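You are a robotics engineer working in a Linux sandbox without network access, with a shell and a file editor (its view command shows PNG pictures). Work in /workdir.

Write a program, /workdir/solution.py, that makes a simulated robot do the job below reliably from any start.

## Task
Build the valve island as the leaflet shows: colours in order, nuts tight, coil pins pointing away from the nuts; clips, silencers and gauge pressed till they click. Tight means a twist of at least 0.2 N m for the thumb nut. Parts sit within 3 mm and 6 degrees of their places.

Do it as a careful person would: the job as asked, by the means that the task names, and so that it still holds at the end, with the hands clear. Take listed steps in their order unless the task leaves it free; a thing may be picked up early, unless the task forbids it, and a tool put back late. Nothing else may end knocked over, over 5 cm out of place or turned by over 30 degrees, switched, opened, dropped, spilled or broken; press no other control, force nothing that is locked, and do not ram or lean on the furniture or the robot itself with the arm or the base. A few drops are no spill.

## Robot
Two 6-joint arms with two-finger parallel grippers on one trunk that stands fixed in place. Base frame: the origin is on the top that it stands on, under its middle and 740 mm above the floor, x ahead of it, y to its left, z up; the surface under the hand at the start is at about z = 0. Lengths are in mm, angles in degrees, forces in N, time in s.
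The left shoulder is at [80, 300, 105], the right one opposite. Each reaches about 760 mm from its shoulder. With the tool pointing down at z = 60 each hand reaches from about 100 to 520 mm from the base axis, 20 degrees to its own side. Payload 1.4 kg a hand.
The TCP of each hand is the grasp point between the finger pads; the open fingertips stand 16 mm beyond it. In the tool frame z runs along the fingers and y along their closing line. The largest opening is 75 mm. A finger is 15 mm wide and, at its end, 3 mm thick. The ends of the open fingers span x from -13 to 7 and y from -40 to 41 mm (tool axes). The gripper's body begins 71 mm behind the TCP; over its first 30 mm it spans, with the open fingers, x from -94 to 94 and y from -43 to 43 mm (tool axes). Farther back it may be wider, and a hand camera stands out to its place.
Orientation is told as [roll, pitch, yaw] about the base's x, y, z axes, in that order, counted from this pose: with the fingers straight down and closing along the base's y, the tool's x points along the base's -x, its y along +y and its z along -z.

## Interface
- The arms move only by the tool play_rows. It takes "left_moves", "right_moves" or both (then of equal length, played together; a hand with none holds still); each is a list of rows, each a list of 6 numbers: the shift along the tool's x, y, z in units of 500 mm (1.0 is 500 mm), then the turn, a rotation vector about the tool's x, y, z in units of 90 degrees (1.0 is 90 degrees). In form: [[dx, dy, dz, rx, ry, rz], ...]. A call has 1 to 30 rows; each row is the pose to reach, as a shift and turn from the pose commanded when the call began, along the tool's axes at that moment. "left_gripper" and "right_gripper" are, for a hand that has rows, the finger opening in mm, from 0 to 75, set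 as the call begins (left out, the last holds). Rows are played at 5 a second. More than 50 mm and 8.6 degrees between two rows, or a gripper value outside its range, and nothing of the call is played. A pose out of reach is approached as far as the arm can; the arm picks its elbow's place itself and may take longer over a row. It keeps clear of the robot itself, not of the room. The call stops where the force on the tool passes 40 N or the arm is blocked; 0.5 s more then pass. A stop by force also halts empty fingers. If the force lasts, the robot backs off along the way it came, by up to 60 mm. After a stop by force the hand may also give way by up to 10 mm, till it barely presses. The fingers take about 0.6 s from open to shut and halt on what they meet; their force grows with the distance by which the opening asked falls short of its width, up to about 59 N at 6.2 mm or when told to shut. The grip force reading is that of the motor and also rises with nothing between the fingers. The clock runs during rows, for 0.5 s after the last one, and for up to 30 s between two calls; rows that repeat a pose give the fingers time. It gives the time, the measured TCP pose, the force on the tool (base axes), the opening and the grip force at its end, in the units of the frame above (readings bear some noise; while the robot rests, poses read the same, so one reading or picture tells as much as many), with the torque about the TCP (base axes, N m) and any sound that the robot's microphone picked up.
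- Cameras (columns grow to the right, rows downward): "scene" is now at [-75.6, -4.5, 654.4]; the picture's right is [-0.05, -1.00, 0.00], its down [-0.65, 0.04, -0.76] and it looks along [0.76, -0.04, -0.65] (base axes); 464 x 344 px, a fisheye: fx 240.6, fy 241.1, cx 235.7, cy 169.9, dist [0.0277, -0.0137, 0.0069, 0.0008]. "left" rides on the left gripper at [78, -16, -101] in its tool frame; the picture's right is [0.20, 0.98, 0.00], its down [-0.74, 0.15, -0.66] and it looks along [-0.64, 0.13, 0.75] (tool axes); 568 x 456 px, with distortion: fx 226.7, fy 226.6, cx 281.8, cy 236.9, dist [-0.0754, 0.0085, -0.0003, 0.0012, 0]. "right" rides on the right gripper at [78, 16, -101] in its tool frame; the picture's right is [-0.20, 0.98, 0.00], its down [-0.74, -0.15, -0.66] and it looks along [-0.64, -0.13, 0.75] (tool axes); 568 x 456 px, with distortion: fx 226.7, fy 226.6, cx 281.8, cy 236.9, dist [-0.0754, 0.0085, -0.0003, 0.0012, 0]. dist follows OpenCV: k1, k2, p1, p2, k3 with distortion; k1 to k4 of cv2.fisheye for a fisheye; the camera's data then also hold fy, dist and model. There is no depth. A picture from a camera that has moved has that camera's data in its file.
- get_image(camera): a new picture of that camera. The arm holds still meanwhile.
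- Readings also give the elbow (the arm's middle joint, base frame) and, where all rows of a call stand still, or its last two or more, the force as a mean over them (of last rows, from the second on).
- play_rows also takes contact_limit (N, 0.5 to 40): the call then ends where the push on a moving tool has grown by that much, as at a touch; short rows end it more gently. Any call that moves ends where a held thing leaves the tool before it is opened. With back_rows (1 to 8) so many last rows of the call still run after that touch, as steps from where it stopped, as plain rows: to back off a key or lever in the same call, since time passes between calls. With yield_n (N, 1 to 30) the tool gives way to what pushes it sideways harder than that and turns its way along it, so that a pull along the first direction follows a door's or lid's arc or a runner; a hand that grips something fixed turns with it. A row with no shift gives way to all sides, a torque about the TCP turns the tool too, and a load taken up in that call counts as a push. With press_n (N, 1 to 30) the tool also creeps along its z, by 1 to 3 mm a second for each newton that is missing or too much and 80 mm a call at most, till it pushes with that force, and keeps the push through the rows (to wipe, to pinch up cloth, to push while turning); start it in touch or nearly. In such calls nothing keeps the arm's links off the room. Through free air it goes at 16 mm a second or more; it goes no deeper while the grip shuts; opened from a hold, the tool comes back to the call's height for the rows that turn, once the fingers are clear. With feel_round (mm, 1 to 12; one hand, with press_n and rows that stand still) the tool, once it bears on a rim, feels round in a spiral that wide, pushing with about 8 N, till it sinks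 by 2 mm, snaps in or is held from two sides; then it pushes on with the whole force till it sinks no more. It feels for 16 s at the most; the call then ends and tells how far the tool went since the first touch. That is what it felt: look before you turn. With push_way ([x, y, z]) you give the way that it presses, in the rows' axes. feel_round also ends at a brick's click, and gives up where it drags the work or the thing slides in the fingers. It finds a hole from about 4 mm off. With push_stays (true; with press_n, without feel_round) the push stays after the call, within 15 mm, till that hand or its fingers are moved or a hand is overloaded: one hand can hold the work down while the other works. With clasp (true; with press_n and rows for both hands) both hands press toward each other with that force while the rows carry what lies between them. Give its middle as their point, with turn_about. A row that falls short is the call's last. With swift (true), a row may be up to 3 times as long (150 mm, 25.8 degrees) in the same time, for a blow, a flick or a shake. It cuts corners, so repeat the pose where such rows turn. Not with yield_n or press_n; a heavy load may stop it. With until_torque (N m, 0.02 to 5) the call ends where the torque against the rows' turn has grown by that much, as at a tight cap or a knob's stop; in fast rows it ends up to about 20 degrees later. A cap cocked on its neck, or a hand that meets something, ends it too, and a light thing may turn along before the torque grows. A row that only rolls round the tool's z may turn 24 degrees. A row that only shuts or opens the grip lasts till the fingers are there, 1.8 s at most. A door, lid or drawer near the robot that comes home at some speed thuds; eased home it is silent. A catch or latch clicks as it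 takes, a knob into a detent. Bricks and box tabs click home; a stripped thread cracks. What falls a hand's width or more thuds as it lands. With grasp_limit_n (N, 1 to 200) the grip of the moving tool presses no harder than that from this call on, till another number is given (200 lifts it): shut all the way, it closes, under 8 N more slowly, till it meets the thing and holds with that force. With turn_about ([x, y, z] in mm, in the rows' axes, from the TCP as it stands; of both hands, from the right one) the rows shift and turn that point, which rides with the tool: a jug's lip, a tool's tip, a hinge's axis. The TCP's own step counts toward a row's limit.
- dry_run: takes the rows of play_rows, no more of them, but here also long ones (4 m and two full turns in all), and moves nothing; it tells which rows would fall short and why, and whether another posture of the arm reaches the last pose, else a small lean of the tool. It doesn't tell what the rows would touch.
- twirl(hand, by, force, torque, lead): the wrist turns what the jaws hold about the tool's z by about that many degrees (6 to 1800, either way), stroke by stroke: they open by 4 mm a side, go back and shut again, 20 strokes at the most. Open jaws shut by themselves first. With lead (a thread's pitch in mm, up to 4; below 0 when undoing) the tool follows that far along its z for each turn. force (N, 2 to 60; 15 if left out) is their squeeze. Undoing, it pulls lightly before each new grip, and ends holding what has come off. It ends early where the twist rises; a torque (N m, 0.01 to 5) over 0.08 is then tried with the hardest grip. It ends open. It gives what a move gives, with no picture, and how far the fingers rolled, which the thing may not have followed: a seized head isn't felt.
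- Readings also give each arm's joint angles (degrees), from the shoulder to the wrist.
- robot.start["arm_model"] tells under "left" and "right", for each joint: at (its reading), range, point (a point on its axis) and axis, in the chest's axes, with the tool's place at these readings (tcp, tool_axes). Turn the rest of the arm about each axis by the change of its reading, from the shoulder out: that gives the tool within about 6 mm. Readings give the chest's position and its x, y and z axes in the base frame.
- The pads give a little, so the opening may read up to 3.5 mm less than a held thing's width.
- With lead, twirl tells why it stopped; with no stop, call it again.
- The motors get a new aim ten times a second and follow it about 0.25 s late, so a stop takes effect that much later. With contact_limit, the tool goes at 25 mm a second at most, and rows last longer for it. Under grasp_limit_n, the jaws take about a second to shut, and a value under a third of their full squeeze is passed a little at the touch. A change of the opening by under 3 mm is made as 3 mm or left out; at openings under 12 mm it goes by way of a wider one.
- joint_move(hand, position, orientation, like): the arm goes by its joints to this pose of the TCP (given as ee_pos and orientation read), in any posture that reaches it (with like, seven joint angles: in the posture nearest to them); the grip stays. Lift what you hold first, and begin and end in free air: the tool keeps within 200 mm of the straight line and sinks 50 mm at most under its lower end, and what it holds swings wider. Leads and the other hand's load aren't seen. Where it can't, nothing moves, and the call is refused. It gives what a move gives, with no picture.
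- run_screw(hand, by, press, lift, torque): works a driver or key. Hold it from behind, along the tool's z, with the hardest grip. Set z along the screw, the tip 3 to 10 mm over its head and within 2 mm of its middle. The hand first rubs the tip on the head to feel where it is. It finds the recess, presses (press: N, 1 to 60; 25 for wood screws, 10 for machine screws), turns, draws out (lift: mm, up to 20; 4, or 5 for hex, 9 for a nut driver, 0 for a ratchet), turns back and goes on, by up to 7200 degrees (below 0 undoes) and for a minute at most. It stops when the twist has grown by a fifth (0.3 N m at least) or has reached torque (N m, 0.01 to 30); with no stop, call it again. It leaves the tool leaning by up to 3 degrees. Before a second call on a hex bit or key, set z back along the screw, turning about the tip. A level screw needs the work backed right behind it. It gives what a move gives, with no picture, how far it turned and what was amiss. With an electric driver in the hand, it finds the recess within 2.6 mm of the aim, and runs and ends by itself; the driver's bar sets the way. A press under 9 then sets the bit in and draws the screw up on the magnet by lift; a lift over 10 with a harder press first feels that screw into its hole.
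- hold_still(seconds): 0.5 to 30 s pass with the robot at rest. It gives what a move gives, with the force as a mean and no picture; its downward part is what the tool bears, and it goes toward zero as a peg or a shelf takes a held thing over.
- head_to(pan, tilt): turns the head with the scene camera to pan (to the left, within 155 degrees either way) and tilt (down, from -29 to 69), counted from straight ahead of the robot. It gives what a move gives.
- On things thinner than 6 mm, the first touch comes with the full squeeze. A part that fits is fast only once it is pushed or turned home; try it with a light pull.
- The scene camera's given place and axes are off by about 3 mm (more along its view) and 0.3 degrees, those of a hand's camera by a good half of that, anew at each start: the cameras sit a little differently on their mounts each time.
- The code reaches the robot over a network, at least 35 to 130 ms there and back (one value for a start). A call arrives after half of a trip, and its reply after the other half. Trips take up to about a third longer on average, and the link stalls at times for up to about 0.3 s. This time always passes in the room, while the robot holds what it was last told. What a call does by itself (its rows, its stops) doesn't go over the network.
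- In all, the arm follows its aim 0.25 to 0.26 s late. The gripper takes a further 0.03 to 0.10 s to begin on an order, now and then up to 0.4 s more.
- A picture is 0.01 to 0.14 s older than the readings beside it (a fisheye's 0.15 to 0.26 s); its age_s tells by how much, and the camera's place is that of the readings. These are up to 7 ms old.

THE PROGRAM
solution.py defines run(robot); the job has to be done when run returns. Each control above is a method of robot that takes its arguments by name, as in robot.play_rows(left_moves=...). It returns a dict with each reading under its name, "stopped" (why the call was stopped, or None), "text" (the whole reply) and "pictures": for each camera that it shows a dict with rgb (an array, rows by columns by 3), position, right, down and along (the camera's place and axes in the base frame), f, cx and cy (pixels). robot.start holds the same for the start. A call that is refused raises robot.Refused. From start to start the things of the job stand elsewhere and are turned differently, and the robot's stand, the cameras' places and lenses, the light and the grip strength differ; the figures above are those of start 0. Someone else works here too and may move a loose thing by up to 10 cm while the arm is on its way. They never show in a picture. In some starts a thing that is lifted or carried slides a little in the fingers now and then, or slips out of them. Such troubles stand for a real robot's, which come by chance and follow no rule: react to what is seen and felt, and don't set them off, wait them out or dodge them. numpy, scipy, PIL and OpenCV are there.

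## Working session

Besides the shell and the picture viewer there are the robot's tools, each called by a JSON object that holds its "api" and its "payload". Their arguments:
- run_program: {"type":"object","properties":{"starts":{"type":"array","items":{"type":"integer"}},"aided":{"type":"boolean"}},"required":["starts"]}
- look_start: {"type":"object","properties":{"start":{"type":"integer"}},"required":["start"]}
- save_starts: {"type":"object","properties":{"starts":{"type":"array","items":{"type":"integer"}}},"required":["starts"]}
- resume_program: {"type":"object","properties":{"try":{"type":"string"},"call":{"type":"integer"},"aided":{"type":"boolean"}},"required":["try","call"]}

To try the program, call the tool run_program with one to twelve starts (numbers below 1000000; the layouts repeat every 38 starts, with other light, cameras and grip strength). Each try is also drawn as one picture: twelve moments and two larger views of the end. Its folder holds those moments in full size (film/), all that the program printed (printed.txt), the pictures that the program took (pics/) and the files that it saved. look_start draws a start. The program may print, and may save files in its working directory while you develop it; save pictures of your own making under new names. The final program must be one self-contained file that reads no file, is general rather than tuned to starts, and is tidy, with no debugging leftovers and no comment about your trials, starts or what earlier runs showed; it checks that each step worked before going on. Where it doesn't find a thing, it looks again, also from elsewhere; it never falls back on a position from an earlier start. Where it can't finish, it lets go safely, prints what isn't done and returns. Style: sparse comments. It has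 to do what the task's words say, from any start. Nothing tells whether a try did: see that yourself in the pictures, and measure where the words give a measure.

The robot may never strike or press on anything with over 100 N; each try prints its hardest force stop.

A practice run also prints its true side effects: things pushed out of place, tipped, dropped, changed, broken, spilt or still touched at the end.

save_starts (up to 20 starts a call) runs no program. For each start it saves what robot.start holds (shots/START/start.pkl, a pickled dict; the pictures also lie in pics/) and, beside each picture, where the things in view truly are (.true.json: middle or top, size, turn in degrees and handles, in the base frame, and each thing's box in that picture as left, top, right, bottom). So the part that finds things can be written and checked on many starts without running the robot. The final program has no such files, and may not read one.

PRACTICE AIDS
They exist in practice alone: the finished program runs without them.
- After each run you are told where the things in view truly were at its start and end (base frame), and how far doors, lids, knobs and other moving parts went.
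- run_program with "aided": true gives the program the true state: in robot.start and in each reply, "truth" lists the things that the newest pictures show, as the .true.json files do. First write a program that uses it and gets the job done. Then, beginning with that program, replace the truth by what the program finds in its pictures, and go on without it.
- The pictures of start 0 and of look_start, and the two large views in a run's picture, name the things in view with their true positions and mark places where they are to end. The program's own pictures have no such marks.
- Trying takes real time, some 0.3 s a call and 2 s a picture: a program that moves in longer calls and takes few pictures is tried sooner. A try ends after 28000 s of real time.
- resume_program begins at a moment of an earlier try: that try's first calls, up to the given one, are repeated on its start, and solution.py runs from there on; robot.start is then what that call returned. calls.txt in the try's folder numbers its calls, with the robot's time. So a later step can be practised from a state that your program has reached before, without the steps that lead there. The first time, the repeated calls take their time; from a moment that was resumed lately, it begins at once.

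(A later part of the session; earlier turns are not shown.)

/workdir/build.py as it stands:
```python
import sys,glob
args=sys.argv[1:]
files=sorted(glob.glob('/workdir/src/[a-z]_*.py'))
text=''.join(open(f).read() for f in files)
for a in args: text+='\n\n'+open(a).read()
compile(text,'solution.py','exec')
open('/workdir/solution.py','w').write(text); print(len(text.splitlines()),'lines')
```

```bash
cd /workdir && ls && wc -l src/*.py rec.py build.py && cat src/m_fit.py
```

```text
an1.py
an10.py
an11.py
an12.py
an13.py
an14.py
an15.py
an16.py
an17.py
an18.py
an19.py
an2.py
an20.py
an21.py
an22.py
an23.py
an24.py
an25.py
an26.py
an27.py
an28.py
an29.py
an3.py
an30.py
an4.py
an5.py
an6.py
an7.py
an8.py
an9.py
build.py
cal.pkl
cam0.py
col.pkl
dev.py
e1.py
e2.py
e3.py
kin_chk.py
lib0.py
man.pkl
man38.pkl
man_cams.pkl
mock0.py
pics
rec.py
runs
shots
solution.py
src
start0
tools.py
tr.py
v
x1.py
x2.py
x3.py
    87 src/a_geom.py
   132 src/b_shape.py
   146 src/c_parts.py
   158 src/d_view.py
    48 src/e_kin.py
    73 src/f_bench.py
   109 src/g_space.py
   235 src/h_arm.py
   178 src/i_detect.py
   154 src/j_world.py
   251 src/k_plan.py
   280 src/l_handle.py
   183 src/m_fit.py
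   138 src/n_job.py
    88 rec.py
     7 build.py
  2267 total


# ---------------------------------------------------------------- fitting a part

THREAD, NUT_HOLD, NUT_OPENING = 6.0, 10.5 + TIP, 38.0
CLUTCH, TWIST = 26, 0.32
PUSH_FITS = (COIL_CLIP, PLUG_SILENCER, PLUG_GAUGE)


class Fitting:
    """A held part and its seat. Heights count from the seat."""

    def __init__(self, world, seat, stance):
        self.world, self.seat, self.arm, self.opening = world, seat, stance.arm, stance.opening
        self.spin = rz(bearing((inv(world.manifold) @ stance.part_pose)[:3, 0]) * seat.kind.turned)
        self.arm.snapped = False

    @property
    def home(self):
        return self.world.manifold @ self.seat.pose

    def goal(self, height):
        return self.home @ shift(0, 0, height) @ self.spin @ inv(self.arm.in_hand)

    @property
    def offset(self):
        return apply(inv(self.home) @ self.arm.tcp @ self.arm.in_hand, self.seat.mouth) - self.seat.mouth

    @property
    def entered(self):
        return self.offset[2] < self.seat.travel - 3.2 and norm(self.offset[:2]) < 3.5

    def push(self, q, force):
        return self.arm.give(q, -force * EZ, apply(self.arm.in_hand, self.seat.mouth))

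    def measure(self):
        view = self.arm.picture()
        self.world.follow_island(view)
        if not (self.arm.holds and self.world.sight_held(view)):
            raise Trouble(f'the {self.seat.kind.name} is not seen in the fingers')

    def check_grip(self):
        """The part may have slid so that the hand no longer fits at the seat."""
        arm, room = self.arm, self.world.room_for(self.arm)
        lowest = THREAD * (self.seat.kind is THUMB_NUT)
        qs = arm.solve(np.array([self.goal(h) for h in np.linspace(lowest, self.seat.travel + 4, 3)]))
        for opening in (self.opening, arm.width + 8) if arm.leeway(qs).min() > 0.5 else ():
            if all(hand_clearance(arm, q, room, opening) > 0.5 for q in qs):
                self.opening = opening
                return
        raise Trouble(f'the {self.seat.kind.name} has slid in the fingers')

    def feel(self, moves, force):
        """Pushes lightly while the part's mouth makes small moves."""
        arm, mouth = self.arm, self.home @ shift(self.seat.mouth)
        rows = arm.solve(np.array([mouth @ move @ inv(mouth) @ self.goal(self.offset[2]) for move in moves]))
        arm.play([command + self.push(rows[-1], force) for command in arm.led(rows)])

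    def enter(self):
        """Brings the part's hole onto its post, or its stem into its port."""
        arm, rim = self.arm, self.seat.travel
        self.world.travel(arm, arm.solve(self.goal(rim + 20)), settle=True)
        for radius in (4, 5, 4, 6):
            self.measure()
            self.check_grip()
            arm.follow(arm.line(self.goal(rim + 4)), speed=0.3, settle=True)
            self.measure()
            arm.settle(self.goal(rim + 3.5), 0.8, 2.5)
            arm.follow(arm.line(self.goal(max(rim - 9, 0))), speed=0.15)
            if self.offset[2] > rim - 4:
                radii = radius * np.r_[np.linspace(0.3, 1, 14), 1, 1, 0.9, 0.8, 0.6, 0.4, 0.2, 0]
                self.feel([shift(r * np.cos(0.8 * k), r * np.sin(0.8 * k)) for k, r in enumerate(radii)], 3)
            self.measure()
            if self.entered:
                return
            self.world.rise(arm, rim + 12 - self.offset[2])
        raise Trouble(f'the {self.seat.name} does not go in')

    def lower(self):
        """Slides a valve or a coil down, rocking it if it catches."""
        arm = self.arm
        arm.follow(arm.line(self.goal(1.5)), speed=0.2)
        for rock in (2.5, 4, 6, 0):
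            q = arm.solve(self.goal(0))
            arm.play(arm.shaken(q + self.push(q, 3)))
            if self.offset[2] < 2.5:
                return
            self.feel([rz(rock * np.sin(k * np.pi / 4)) for k in range(17)], 5)
        raise Trouble(f'the {self.seat.name} does not go down')

    @property
    def too_slanted(self):
        """Whether the wrist would bear too much of a firm push."""
        return np.abs(self.push(self.arm.q, 30)).max() > 20

    def press(self):
        arm = self.arm
        arm.trim = np.zeros(6)
        for force in (5, 13, 21, 27, 33):
            if not arm.snapped:
                q = arm.solve(self.goal(np.clip(self.offset[2], 0, 8)))
                arm.play(arm.shaken(q + self.push(q, force), (1.0, 0.75)))
        if not arm.snapped:
            q = arm.solve(self.goal(0))
            arm.play(arm.shaken(q))
            before = self.offset[2]
            arm.play(arm.shaken(q + self.push(q, -3), (1.0, 0.75)))
            rise = self.offset[2] - before
            arm.play(arm.shaken(q, (1.0, 0.75)))
            if rise > 3:
                raise Trouble(f'the {self.seat.name} does not click')
        arm.play([arm.command(arm.solve(self.goal(0)))] * 2)

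    def on_nut(self, yaw, height):
        return self.home @ shift(0, 0, height + NUT_HOLD) @ rz(yaw) @ DOWN

    @property
    def yaw(self):
        heading = bearing(apply(inv(self.home), self.arm.foot) * -1)
        return heading + wrap(bearing((inv(self.home) @ self.arm.tcp @ DOWN)[:3, 0]) - heading)

    def sweep(self):
        """The yaws between which the hand can turn the nut, and open at either end."""
        arm, rooms = self.arm, (self.world.room_for(self.arm, MANIFOLD), self.world.room_for(self.arm))
        ends = []
        for step in (-4, 4):
            yaw = end = self.yaw
            while True:
                q = arm.solve(self.on_nut(yaw + step, 0))
                if arm.leeway(q) < 4 or hand_clearance(arm, q, rooms[0], NUT_OPENING) < 6:
                    break
                yaw += step
                end = yaw if hand_clearance(arm, q, rooms[1], NUT_OPENING) > 7 else end
            ends.append(end)
        if ends[1] - ends[0] < 60:
            raise Trouble(f'the hand has no room to turn the {self.seat.name}')
        return ends

    def roll(self, to, height, grip, wait, arch=0, force=0, **options):
        """Sets the grip and turns about the nut; arch lifts the fingers over the valve's tube on the way."""
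        arm, yaws = self.arm, np.linspace(self.yaw, to, 50)
        lifts = arch * np.minimum(np.minimum(np.abs(yaws - yaws[0]), np.abs(yaws - to)) / 20, 1)
        rows = arm.paced(arm.solve(np.array([self.on_nut(a, height + h) for a, h in zip(yaws, lifts)])), 2.5)
        commands = [command + arm.give(q, -force * EZ) for command, q in zip(arm.led(rows), rows)]
        arm.play([arm.command(arm.q)] * wait + commands, grip, swift=True, **options)

    def screw(self, left):
        """Runs the nut down by so many turns with a grip that slips when it seats, and tightens it."""
        arm, world, (low, high) = self.arm, self.world, self.sweep()
        arm.part, arm.trim, idle = None, np.zeros(6), []
        for stroke in range(int(3600 / (high - low))):
            height = np.clip(left, 0, THREAD)
            self.roll(high, height, NUT_OPENING, 3, arch=12)
            if stroke % 3 == 0:
                world.unsettle(0.7, 0.3)
                world.follow_island(arm.picture())
            arm.settle(self.on_nut(high, height), 3, 3)
            end = max(low, high - max(360 * left + 50, 150))
            self.roll(end, max(height - 0.5, 0), 0, 5, force=2.5 * (stroke == 0), grasp_limit_n=CLUTCH)
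            if not 21 < arm.width < 28:
                raise Trouble(f'the {self.seat.name} is not in the fingers')
            left -= (high - end) / 360
            if left > 0.2:
                idle.append(arm.twist)
            elif left < 0 and self.tighten(max(np.median(idle), 0.1) if idle else 0.2):
                return
        raise Trouble(f'the {self.seat.name} does not get tight')

    def tighten(self, idle):
        """Twists with the hardest grip. Tells if the nut stood a twist well beyond what free turning reads."""
        arm = self.arm
        arm.grip(0)
        q, start = arm.q, self.yaw
        for torque in np.arange(0.5, 3, 0.18):
            arm.play([arm.command(q + arm.give(q, 0 * EZ, torque=-torque * EZ))] * 3)
            if arm.twist > idle + TWIST or (start - self.yaw > 4 and arm.twist < idle + 0.1):
                break
        return arm.twist > idle + TWIST

    def release(self):
        nut = self.seat.kind is THUMB_NUT
        self.world.unsettle(0.7, 0.3)
        self.world.let_go(self.arm, NUT_OPENING if nut else self.opening, 45)
```

```bash
cd /workdir && cat src/n_job.py && cat rec.py && cat build.py
```

```text
# ---------------------------------------------------------------- the job


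class Builder(Handler):
    def find_on(self, seat, view):
        """Where a view shows a part of the right kind on a seat or on its way down to it, or None."""
        self.follow_island(view)
        home, others, best = self.manifold @ seat.pose, self.screens(view), None
        for yaw, height in itertools.product((0,) if seat.kind.turned else (0, -14, 14), np.arange(0, seat.travel, 5)):
            guess = home @ shift(seat.mouth) @ rz(yaw) @ shift(np.subtract((0, 0, height), seat.mouth))
            fit = Fit(view, seat.kind.shape, guess, (1, 1, 3, 1.5, 1.5, 4), others)
            best = fit if best is None or fit.score > best.score + 0.03 else best
            if best.score > 0.75:
                break
        off = gap(home, best.pose)
        return best.pose if best.score > 0.5 and norm(off[:2]) < 3 + 0.5 * abs(off[5]) else None

    def look_on(self, seat):
        """Like find_on, from a few sides."""
        target = apply(self.manifold @ seat.pose, seat.kind.shape.middle)
        arm = min(self.arms, key=lambda a: norm(target - a.foot))
        for yaw in (0, 60):
            like = rz(bearing(target - arm.foot) + yaw * (1 if arm.side < 0 else -1)) @ ry(-10) @ DOWN
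            pose = self.find_on(seat, self.look_at(arm, target, like, 210))
            if pose is not None:
                return pose
        return None

    def sits(self, seat, pose):
        off = np.full(6, np.inf) if pose is None else gap(self.manifold @ seat.pose, pose)
        return norm(off[:2]) < 2.5 and abs(off[2]) < 2.7 and norm(off[3:5 if seat.kind.turned else 6]) < 4.5

    def take_again(self, seat, pose):
        """Grips from above a part that stands on its seat."""
        upright = shift(pose[:3, 3]) @ rz(bearing(pose[:3, 0]))
        part = Part(seat.kind, 0, upright)
        plan = Plan(self, part, seat, DIRECT)
        if plan.pick:
            self.make_room(plan.pick.arm.other)
            self.travel(plan.pick.arm, plan.pick.arm.solve(shift(0, 0, LIFT) @ plan.pick.tool), plan.pick.opening)
            self.follow_island(plan.pick.arm.picture())
        if not (plan.pick and self.grasp(part, plan.pick)):
            raise Trouble(f'the {seat.name} could not be gripped again')
        return Fitting(self, seat, plan.pick if seat.kind.turned else plan.place)

    def fit(self, seat, pose):
        """Fits a part, which may be on its seat already at this pose."""
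        left = THREAD if pose is None else gap(self.manifold @ seat.pose, pose)[2] - 1
        if pose is None:
            fitting = Fitting(self, seat, self.fetch(seat))
            fitting.enter()
            if seat.kind in PUSH_FITS and fitting.too_slanted:
                fitting.arm.follow(fitting.arm.line(fitting.goal(2)), speed=0.15, settle=True)
                fitting.release()
                pose = self.find_on(seat, fitting.arm.picture())
                if pose is None:
                    raise Trouble(f'the {seat.name} did not stay in')
        if pose is not None:
            fitting = self.take_again(seat, pose)
        try:
            if pose is not None:
                fitting.measure()
            if seat.kind is THUMB_NUT:
                fitting.screw(left)
            elif seat.kind in PUSH_FITS:
                fitting.press()
            else:
                fitting.lower()
        finally:
            fitting.release()
        if not (self.sits(seat, self.find_on(seat, fitting.arm.picture())) or self.sits(seat, self.look_on(seat))):
            raise Trouble(f'the {seat.name} is not in its place')

    def relocate(self):
        """Finds the manifold with the head, in case it was pushed."""
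        view = self.scene(bearing(self.manifold[:3, 3]), 55)
        poses = [self.manifold] + guess_poses(view, self.island, DECK, range(-30, 31, 5))
        fit = max((Fit(view, self.island, pose, [15, 15, 1, 0.1, 0.1, 5], self.screens(view)[1:], (4, 3, 2, 1.5, 1.5))
                   for pose in poses), key=lambda f: f.score)
        off = gap(self.manifold, fit.pose)
        if fit.score > 0.55 and (norm(off[:2]) > 6 or abs(off[5]) > 2.5):
            self.origin = shift(*fit.pose[:2, 3]) @ rz(bearing(fit.pose[:3, 0]))
            self.errors.x[PLACE] = self.errors.P[PLACE] = self.errors.P[:, PLACE] = 0
            self.unsettle(5, 1.5)

    def recover(self):
        """Empties the hands, parks them, and looks for what has moved or fallen."""
        for arm in self.arms:
            if arm.part is not None:
                arm.play([arm.command(arm.q)] * 2)
            if arm.holds:
                self.rise(arm, 20)
                self.put_away(arm)
            elif arm.part is not None:
                arm.part, below = None, arm.tcp[:3, 3] * (1, 1, 0)
                self.take_stock(self.look_at(arm, below, distance=300), any_way=True)
        for arm in self.arms:
            self.make_room(arm)
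        self.relocate()

    def mount(self, seat):
        for attempt in range(8):
            try:
                if attempt:
                    self.recover()
                if seat in (SEATS[0], SEATS[8]):
                    self.clear_ahead(seat)
                self.fit(seat, self.look_on(seat) if attempt else None)
                return
            except (Trouble, self.robot.Refused) as trouble:
                reason = trouble
        raise Unfinished(reason)

    def withdraw(self):
        for arm in self.arms * 2:
            try:
                if arm.holds:
                    self.put_away(arm)
                arm.part = None
                if arm.park is not None:
                    self.make_room(arm)
            except (Trouble, self.robot.Refused):
                continue


def run(robot):
    builder, left = Builder(robot), list(SEATS)
    try:
        builder.prepare()
        while left:
            builder.mount(left[0])
            left.pop(0)
            builder.island = left[0].island if left else FINISHED
    except (Unfinished, Trouble, robot.Refused) as reason:
        print(f'Stopped: {reason}. Not done: {", ".join(seat.name for seat in left)}.')
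    builder.withdraw()
import pickle as _pk, traceback as _tb, time as _time
NOTES, TRACE = [], []
class _Rec:
    def __init__(s, robot):
        s._r, s.log, s.Refused = robot, [], robot.Refused
        s.start = robot.start; s.log.append(('start', {}, s._pack(robot.start))); s.time = 0
    def _pack(s, o):
        o = dict(o)
        if o.get('pictures'): o['pictures'] = {k: {**p, 'rgb': cv2.imencode('.png', np.asarray(p['rgb']))[1]} for k, p in o['pictures'].items()}
        return o
    def __getattr__(s, name):
        f = getattr(s._r, name)
        def call(**k):
            try: o = f(**k)
            except s.Refused as e:
                s.log.append((name, k, {'refused': str(e)})); T('REFUSED', name, str(e)[:150]); raise
            s.log.append((name, k, s._pack(o))); s.time = o.get('time', s.time)
            for l in o.get('text', '').splitlines():
                if l.startswith(('heard', 'stopped')): T('  >', l[:110])
            return o
        return call
def note(*a): NOTES.append((len(_REC.log),) + a)
def T(*a):
    f = lambda x: ('%.2f' % x if abs(x) < 1.5 else '%.1f' % x) if isinstance(x, (float, np.floating)) else '[' + ' '.join('%.1f' % v for v in x.ravel()) + ']' if isinstance(x, np.ndarray) else str(x)
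    TRACE.append('%d #%d ' % (_REC.time, len(_REC.log) - 1) + ' '.join(map(f, a)))
def _wrap(cls, name, after=None, before=None):
    f = getattr(cls, name)
    def g(s, *a, **k):
        if before: before(s, *a, **k)
        try: r = f(s, *a, **k)
        except (Trouble, Unfinished) as e:
            if not getattr(e, 'told', 0):
                e.told = 1; T('TROUBLE', e, '<'.join(x.name for x in _tb.extract_tb(e.__traceback__)[::-1] if x.name != 'g')[:70])
            raise
        if after: after(s, r, *a, **k)
        return r
    setattr(cls, name, g)
def _snap(W):
    arm = lambda a: dict(aim=a.aim, adrift=a.adrift, park=a.park, opening=a.opening, mount=a.mount)
    return dict(x=W.errors.x.copy(), P=W.errors.P.copy(), origin=W.origin, mat=W.mat, unseen=W.unseen.copy(), furniture=[p for _, p in W.furniture], arms=[arm(a) for a in W.arms],
                loose=[(KINDS.index(p.kind), p.rest, p.pose, p.quality, p.trust, p.failures) for p in W.loose])
def _restore(W, d, k):
    W.errors.x, W.errors.P, W.origin, W.mat, W.unseen = d['x'].copy(), d['P'].copy(), d['origin'], d['mat'], d['unseen'].copy()
    W.furniture = list(zip((LEAFLET, RAIL), d['furniture'])); W.island = SEATS[k].island; W.loose = []
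    for a, e in zip(W.arms, d['arms']): a.__dict__.update(e)
    for kind, rest, pose, q, t, f in d['loose']:
        p = Part(KINDS[kind], rest, pose, q); p.trust, p.failures = t, f; W.loose.append(p)
_lean = lambda T_: int(round(np.degrees(np.arcsin(T_[2, 0]))))
def _pic(s, v): s.last = v; note('pic', s.name, v.pose, s.tcp, s.width)
_wrap(Arm, 'picture', _pic)
_wrap(Builder, 'prepare', lambda s, r: T('prepared', s.manifold[:2, 3], len(s.loose), 'weak', [p.kind.name for p in s.loose if p.quality < .4]))
_wrap(Builder, 'mount', lambda s, r, seat: T('DONE', seat.name, 'cpu %d' % _time.process_time()), lambda s, seat: (note('seat', SEATS.index(seat), _snap(s)), T('==', SEATS.index(seat), seat.name)))
_wrap(Builder, 'inspect', lambda s, r, arm, part, like: T(' inspect', arm.name, part.kind.name, part.centre[:2], [('%s r%d %.2f' % (p.kind.name, p.rest, p.quality)) for p in s.loose if p.seen_by]))
def _refit(s, r, v, part, *a): s.lastfit = r.score, gap(part.pose, r.pose)[:3]
_wrap(Builder, 'refit', _refit)
_wrap(Builder, 'grasp', lambda s, r, part, st, rough=False: T(' grasp', 'ok' if r else 'FAIL', st.arm.name, 'lean', _lean(st.tool), 'w', st.arm.width, st.width, st.opening, 'ROUGH' * rough, 'fit', *s.lastfit, 'off', gap(inv(st.grip), st.arm.in_hand)[:3] if r else ''))
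_wrap(Builder, 'lay_down', lambda s, r, st, rest: T(' laid', st.part_pose[:2, 3], rest))
for _n in ('search', 'set_aside', 'put_away', 'recover', 'take_again', 'look_on', 'relocate'):
    _wrap(Builder, _n, None, lambda s, *a, _n=_n, **k: T(' +' + _n, getattr(getattr(a[0], 'kind', a[0]), 'name', '') if a else ''))
_wrap(Builder, 'fetch'); _wrap(Builder, 'fit'); _wrap(Builder, 'clear_ahead')
_wrap(Builder, 'find_on', lambda s, r, seat, v: (note('on', SEATS.index(seat), v.pose, s.manifold), T(' on', v.score, None if r is None else gap(s.manifold @ seat.pose, r))))
def _m0(s): s.h0, s.o0 = s.arm.in_hand, s.offset
def _m1(s, r):
    v = s.arm.last; note('measure', SEATS.index(s.seat), s.arm.name, v.pose, s.world.manifold, s.arm.tcp, s.arm.in_hand, s.arm.width)
    T('  m', v.score, v.held.score, s.offset, 'was', s.o0, 'slid', gap(inv(s.h0), inv(s.arm.in_hand))[[0, 2, 4]])
_wrap(Fitting, 'measure', _m1, _m0)
_wrap(Fitting, 'enter', None, lambda s: T(' enter', s.arm.name, 'lean', _lean(s.goal(0)), s.opening))
_wrap(Fitting, 'feel', lambda s, r, m, f: T('  felt', s.offset), lambda s, m, f: T('  feel', f, s.offset))
_wrap(Fitting, 'lower', lambda s, r: T('  lowered', s.offset))
_wrap(Fitting, 'press', lambda s, r: T('  pressed', s.arm.snapped, s.offset, [round(o[s.arm.name + '_force'][2]) for _, _, o in _REC.log[s.n0:]]), lambda s: setattr(s, 'n0', len(_REC.log)))
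_wrap(Fitting, 'sweep', lambda s, r: T('  sweep', np.array(r), s.yaw))
def _roll(s, r, to, h, grip, *a, **k):
    if not hasattr(s, 'rolls'): s.rolls = []
    off = (inv(s.on_nut(to, h) @ DOWN) @ s.arm.tcp)[:3, 3]; s.rolls.append('%.0f/%.0f' % (norm(off[:2]), off[2]) + ('' if grip else ':%.2f' % s.arm.twist))
_wrap(Fitting, 'roll', _roll)
def _tight(s, r, idle):
    T('  rolls', ' '.join(s.rolls)); s.rolls = []
    T('  tight', r, idle, [(o[s.arm.name + '_wrist_torque'][2], o[s.arm.name + '_orientation'][2]) for _, _, o in _REC.log[s.n0:]])
_wrap(Fitting, 'tighten', _tight, lambda s, idle: setattr(s, 'n0', len(_REC.log)))
_run = run
def run(robot):
    global _REC
    _REC = _Rec(robot); t = _time.time()
    try: _run(_REC)
    except Exception: T('CRASH', _tb.format_exc()); print(_tb.format_exc()[-600:])
    finally:
        _pk.dump((_REC.log, NOTES), open('log.pkl', 'wb')); open('trace.txt', 'w').write('\n'.join(TRACE) + '\n')
        print('done', sum(' DONE' in l for l in TRACE), 'troubles', sum('TROUBLE' in l for l in TRACE), 'calls', len(_REC.log), 'real %.0f cpu %.0f' % (_time.time() - t, _time.process_time()))
import sys,glob
args=sys.argv[1:]
files=sorted(glob.glob('/workdir/src/[a-z]_*.py'))
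text=''.join(open(f).read() for f in files)
for a in args: text+='\n\n'+open(a).read()
compile(text,'solution.py','exec')
open('/workdir/solution.py','w').write(text); print(len(text.splitlines()),'lines')
```

```bash
cd /workdir && cat src/h_arm.py
```

```text
# ---------------------------------------------------------------- what the readings miss

OFFSET, SAG, SLACK, MOUNT, BASE = np.split(np.arange(24), [6, 9, 15, 21])
SCENE, PLACE = 48 + np.arange(6), 54 + np.arange(3)
SLACK_SPREAD = np.array([0.18, 0.11, 0.11, 0.15, 0.18, 0.18])


class Errors:
    """A Kalman filter: each arm's joint offsets, sag, slack, camera mount and base, the scene camera, the manifold."""

    def __init__(self):
        arm = np.r_[0.6, 0.7, 0.7, 2.5, 2, 2, 0.04, 0.08, 0.2, SLACK_SPREAD, 1.3, 1.3, 3, 0.2, 0.2, 0.2, 12, 7, 3]
        self.x = np.zeros(57)
        self.P = np.diag(np.r_[arm, arm, 2.5, 2.5, 5, 0.3, 0.3, 0.3, 15, 15, 1.5] ** 2)

    def loosen(self, which, kept):
        """Slack changes as the joints move."""
        self.x[which] *= kept
        self.P[which] *= kept
        self.P[:, which] *= kept
        self.P[which, which] += (1 - kept ** 2) * SLACK_SPREAD ** 2

    def expect(self, seen, which, spread):
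        """How a pose seen(x) in a camera changes with the state, and its covariance."""
        H, base = np.zeros((6, len(self.x))), seen(self.x)
        for k in which:
            H[:, k] = gap(base, seen(self.x + 0.01 * (np.arange(len(self.x)) == k))) * 100
        return H, H @ self.P @ H.T + np.diag(np.square(spread))

    def learn(self, H, before, step, after):
        gain = self.P @ H.T @ np.linalg.inv(before)
        self.x = self.x + gain @ step
        self.P = self.P - gain @ (before - after) @ gain.T


def weight_torques(q):
    """What the arm's weight puts on shoulder, elbow and wrist, in N m."""
    frames = chain(np.zeros(3), q)
    out = np.array([f[:3, 3] @ frames[0][:3, 0] for f in frames]) / 100
    centres = np.array([(out[1] + out[2]) / 2, (out[2] + out[3]) / 2, 0.8 * out[4] + 0.2 * out[6]])
    masses = np.array([1.5, 1.0, 1.4])
    return np.array([masses[k:] @ (centres[k:] - out[k + 1]) for k in range(3)])


# ---------------------------------------------------------------- the arms

FRICTION = np.array([0.5, 1.27, 1.25, 1.42, 1.2, 1.0])
DROOP = np.array([0.0, 0.21, 0.1, 0.12, 0.0, 0.0])
STIFFNESS = np.radians([80, 80, 80, 10, 10, 10])
QUIET_SHAKE = np.array([1, 1, -1, 1, -1, -1])
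ROW_UNITS = np.array([500, 500, 500, 90, 90, 90])


class Trouble(Exception):
    """A step didn't work and is to be tried afresh."""


class Unfinished(Exception):
    """The job can't go on."""


class Arm:
    """Poses and joint angles here are the estimated true ones, except for `reading`, `aim` and commands."""

    def __init__(self, robot, name, errors):
        self.robot, self.name, self.errors = robot, name, errors
        self.side, self.first = (1, 0) if name == 'left' else (-1, 24)
        self.foot = np.array([60.0, 300.0 * self.side, 105.0])
        self.reading, self.other, self.trim, self.snapped = None, None, np.zeros(6), False
        self.read(robot.start)
        self.lose_aim()
        self.opening = self.width
        self.mount = inv(chain(self.foot, self.reading)[6]) @ View(robot.start['pictures'][name]).pose
        self.part, self.in_hand, self.held_width, self.park = None, None, None, None

    def read(self, reply):
        self.note(pose_from(reply[self.name + '_ee_pos'], reply[self.name + '_orientation']))
        self.width = float(reply[self.name + '_width'])
        self.twist, self.joints = reply[self.name + '_wrist_torque'][2], list(reply[self.name + '_joint angles'])
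        self.snapped |= any(line.startswith('heard') and ('snap' in line or 'click' in line)
                            for line in reply['text'].splitlines())

    def lose_aim(self):
        """At the start and after any stop, the commanded pose is only known to be near the measured one."""
        self.aim, self.adrift = chain(self.foot, self.reading)[6], True

    def note(self, T):
        q = solve_joints(self.foot, T)
        if self.reading is not None:
            self.errors.loosen(self.first + SLACK, np.exp(-np.abs(q - self.reading).max() / 8))
        self.reading = q

    def fault(self, q, x=None):
        x = (self.errors.x if x is None else x)[self.first:]
        return x[OFFSET] + x[SLACK] + np.r_[0, (x[SAG] + (0.06, 0.13, 0.15)) * weight_torques(q), 0, 0]

    @property
    def q(self):
        return self.reading + self.fault(self.reading)

    @property
    def tcp(self):
        return self.tool(self.errors.x)

    def tool(self, x):
        return chain(self.foot + x[self.first + BASE], self.reading + self.fault(self.reading, x))[6]

    def camera(self, x):
        return nudge(self.tool(x) @ self.mount, x[self.first + MOUNT])

    def frames(self, q):
        return chain(self.foot + self.errors.x[self.first + BASE], q)

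    def solve(self, T):
        return solve_joints(self.foot + self.errors.x[self.first + BASE], T)

    def leeway(self, q):
        """Degrees left to the nearest joint limit."""
        read = q - self.errors.x[self.first + OFFSET]
        return np.nan_to_num(np.minimum(np.minimum(q, read) - LOWEST, HIGHEST - np.maximum(q, read)).min(-1), nan=-99.0)

    def load(self):
        return [] if self.part is None else [(self.part.kind.shape, self.tcp @ self.in_hand)]

    def picture(self):
        view = View(self.robot.get_image(camera=self.name)['pictures'][self.name])
        self.note(view.pose @ inv(self.mount))
        view.blind[322:] = 1
        view.camera, view.states, view.arm = self.camera, self.first + np.arange(24), self
        view.pose = self.camera(self.errors.x)
        return view

    def command(self, q):
        return q - self.fault(q - self.fault(q)) - DROOP + self.trim

    def jump(self, q):
        """Goes by the joints, which also tells where the command stands."""
        self.trim = np.zeros(6)
        T = chain(self.foot, self.command(q))[6]
        try:
            reply = self.robot.joint_move(hand=self.name, position=T[:3, 3].tolist(), orientation=orientation_of(T),
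                                          like=self.joints)
        except self.robot.Refused:
            return
        self.aim, self.adrift = T, False
        self.heed(reply)

    def heed(self, reply):
        self.read(reply)
        if reply['stopped']:
            self.lose_aim()
            self.other.lose_aim()
            raise Trouble(reply['stopped'])

    def play(self, commands, grip=None, **options):
        """Plays joint commands, five a second."""
        if not np.isfinite(commands).all():
            raise Trouble('a pose is out of reach')
        poses = [self.aim]
        for q in commands:
            step = gap(poses[-1], chain(self.foot, q)[6])
            count = int(max(norm(step[:3]) / 49, norm(step[3:]) / 8.4) / (3 if options.get('swift') else 1)) + 1
            poses += [nudge(poses[-1], step * k / count) for k in range(1, count + 1)]
        if grip is not None:
            self.opening = options[self.name + '_gripper'] = float(np.clip(grip, 0, 75))
        for k in range(0, len(poses) - 1, 30):
            rows = [(gap(poses[k], T) / ROW_UNITS).tolist() for T in poses[k + 1:k + 31]]
            self.heed(self.robot.play_rows(**{self.name + '_moves': rows}, **options))
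        self.aim = poses[-1]

    def line(self, T, q=None):
        """Joint angles along a straight line to T."""
        A = self.tcp if q is None else self.frames(q)[6]
        step = gap(A, T)
        count = int(max(norm(step[:3]) / 10, norm(step[3:]) / 4)) + 1
        return self.solve(np.array([nudge(A, step * k / count) for k in range(count + 1)]))

    def paced(self, path, speed):
        """A path as rows that start and stop gently."""
        if self.leeway(path).min() < -3:
            raise Trouble('a pose is out of reach')
        poses = [self.frames(q)[6] for q in path]
        steps = np.array([gap(a, b) for a, b in zip(poses, poses[1:])])
        way = np.r_[0, np.cumsum(np.maximum(norm(steps[:, :3], axis=1) / 44, norm(steps[:, 3:], axis=1) / 7.5) + 1e-6)]
        count = int(way[-1] / speed + 2.3)
        pace = np.minimum(np.minimum(np.arange(count) + 0.6, count - 0.65 - np.arange(count)) / 1.4, 1)
        at = np.cumsum(pace) / pace.sum() * way[-1]
        return list(np.array([np.interp(at, way, column) for column in path.T]).T)

    def led(self, rows):
        """Commands that run ahead of each joint by its friction."""
        out, lead, last = [], np.zeros(6), self.q
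        for q in rows:
            lead = np.clip(lead + (q - last) * 8, -1, 1)
            out.append(self.command(q) + lead * FRICTION)
            last = q
        return out

    def shaken(self, q, sizes=(1.5, 1.25, 1.0, 0.75)):
        """A dying shake of the joints, which frees them and hardly moves the TCP."""
        centre = self.command(q)
        return [centre + (-1) ** k * size * FRICTION * QUIET_SHAKE for k, size in enumerate(sizes) for _ in 'ab'] + [centre]

    def follow(self, *paths, speed=1.0, grip=None, settle=False):
        rows = [q for path in paths if len(path) > 1 for q in self.paced(path, speed)]
        self.play(self.led(rows) + (self.shaken(rows[-1]) if settle else []), grip)
        if settle:
            self.learn_trim(rows[-1])

    def learn_trim(self, q):
        self.trim = np.clip(self.trim + 0.6 * np.clip(q - self.q, -0.8, 0.8), -1.5, 1.5)

    def settle(self, T, sideways, upward, tries=2):
        q = self.solve(T)
        for _ in range(tries):
            off = (self.tcp - T)[:3, 3]
            if norm(off[:2]) < sideways and abs(off[2]) < upward:
                break
            self.play(self.shaken(q))
            self.learn_trim(q)

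    def give(self, q, force, point=(0, 0, 0), torque=(0, 0, 0)):
        """How far to command beyond q for a push (base axes) at a point of the tool."""
        frames = self.frames(q)
        torque = np.array(torque) + np.cross(frames[6][:3, :3] @ point, force) / 1000
        return jacobian(frames).T @ np.r_[np.degrees(force) / 1000, torque] / STIFFNESS

    def grip(self, width, force=200):
        self.play([self.command(self.q)] * (3 if force > 60 else 6), width, grasp_limit_n=force)

    @property
    def holds(self):
        return self.part is not None and self.width > max(self.held_width - 14, 4)
```

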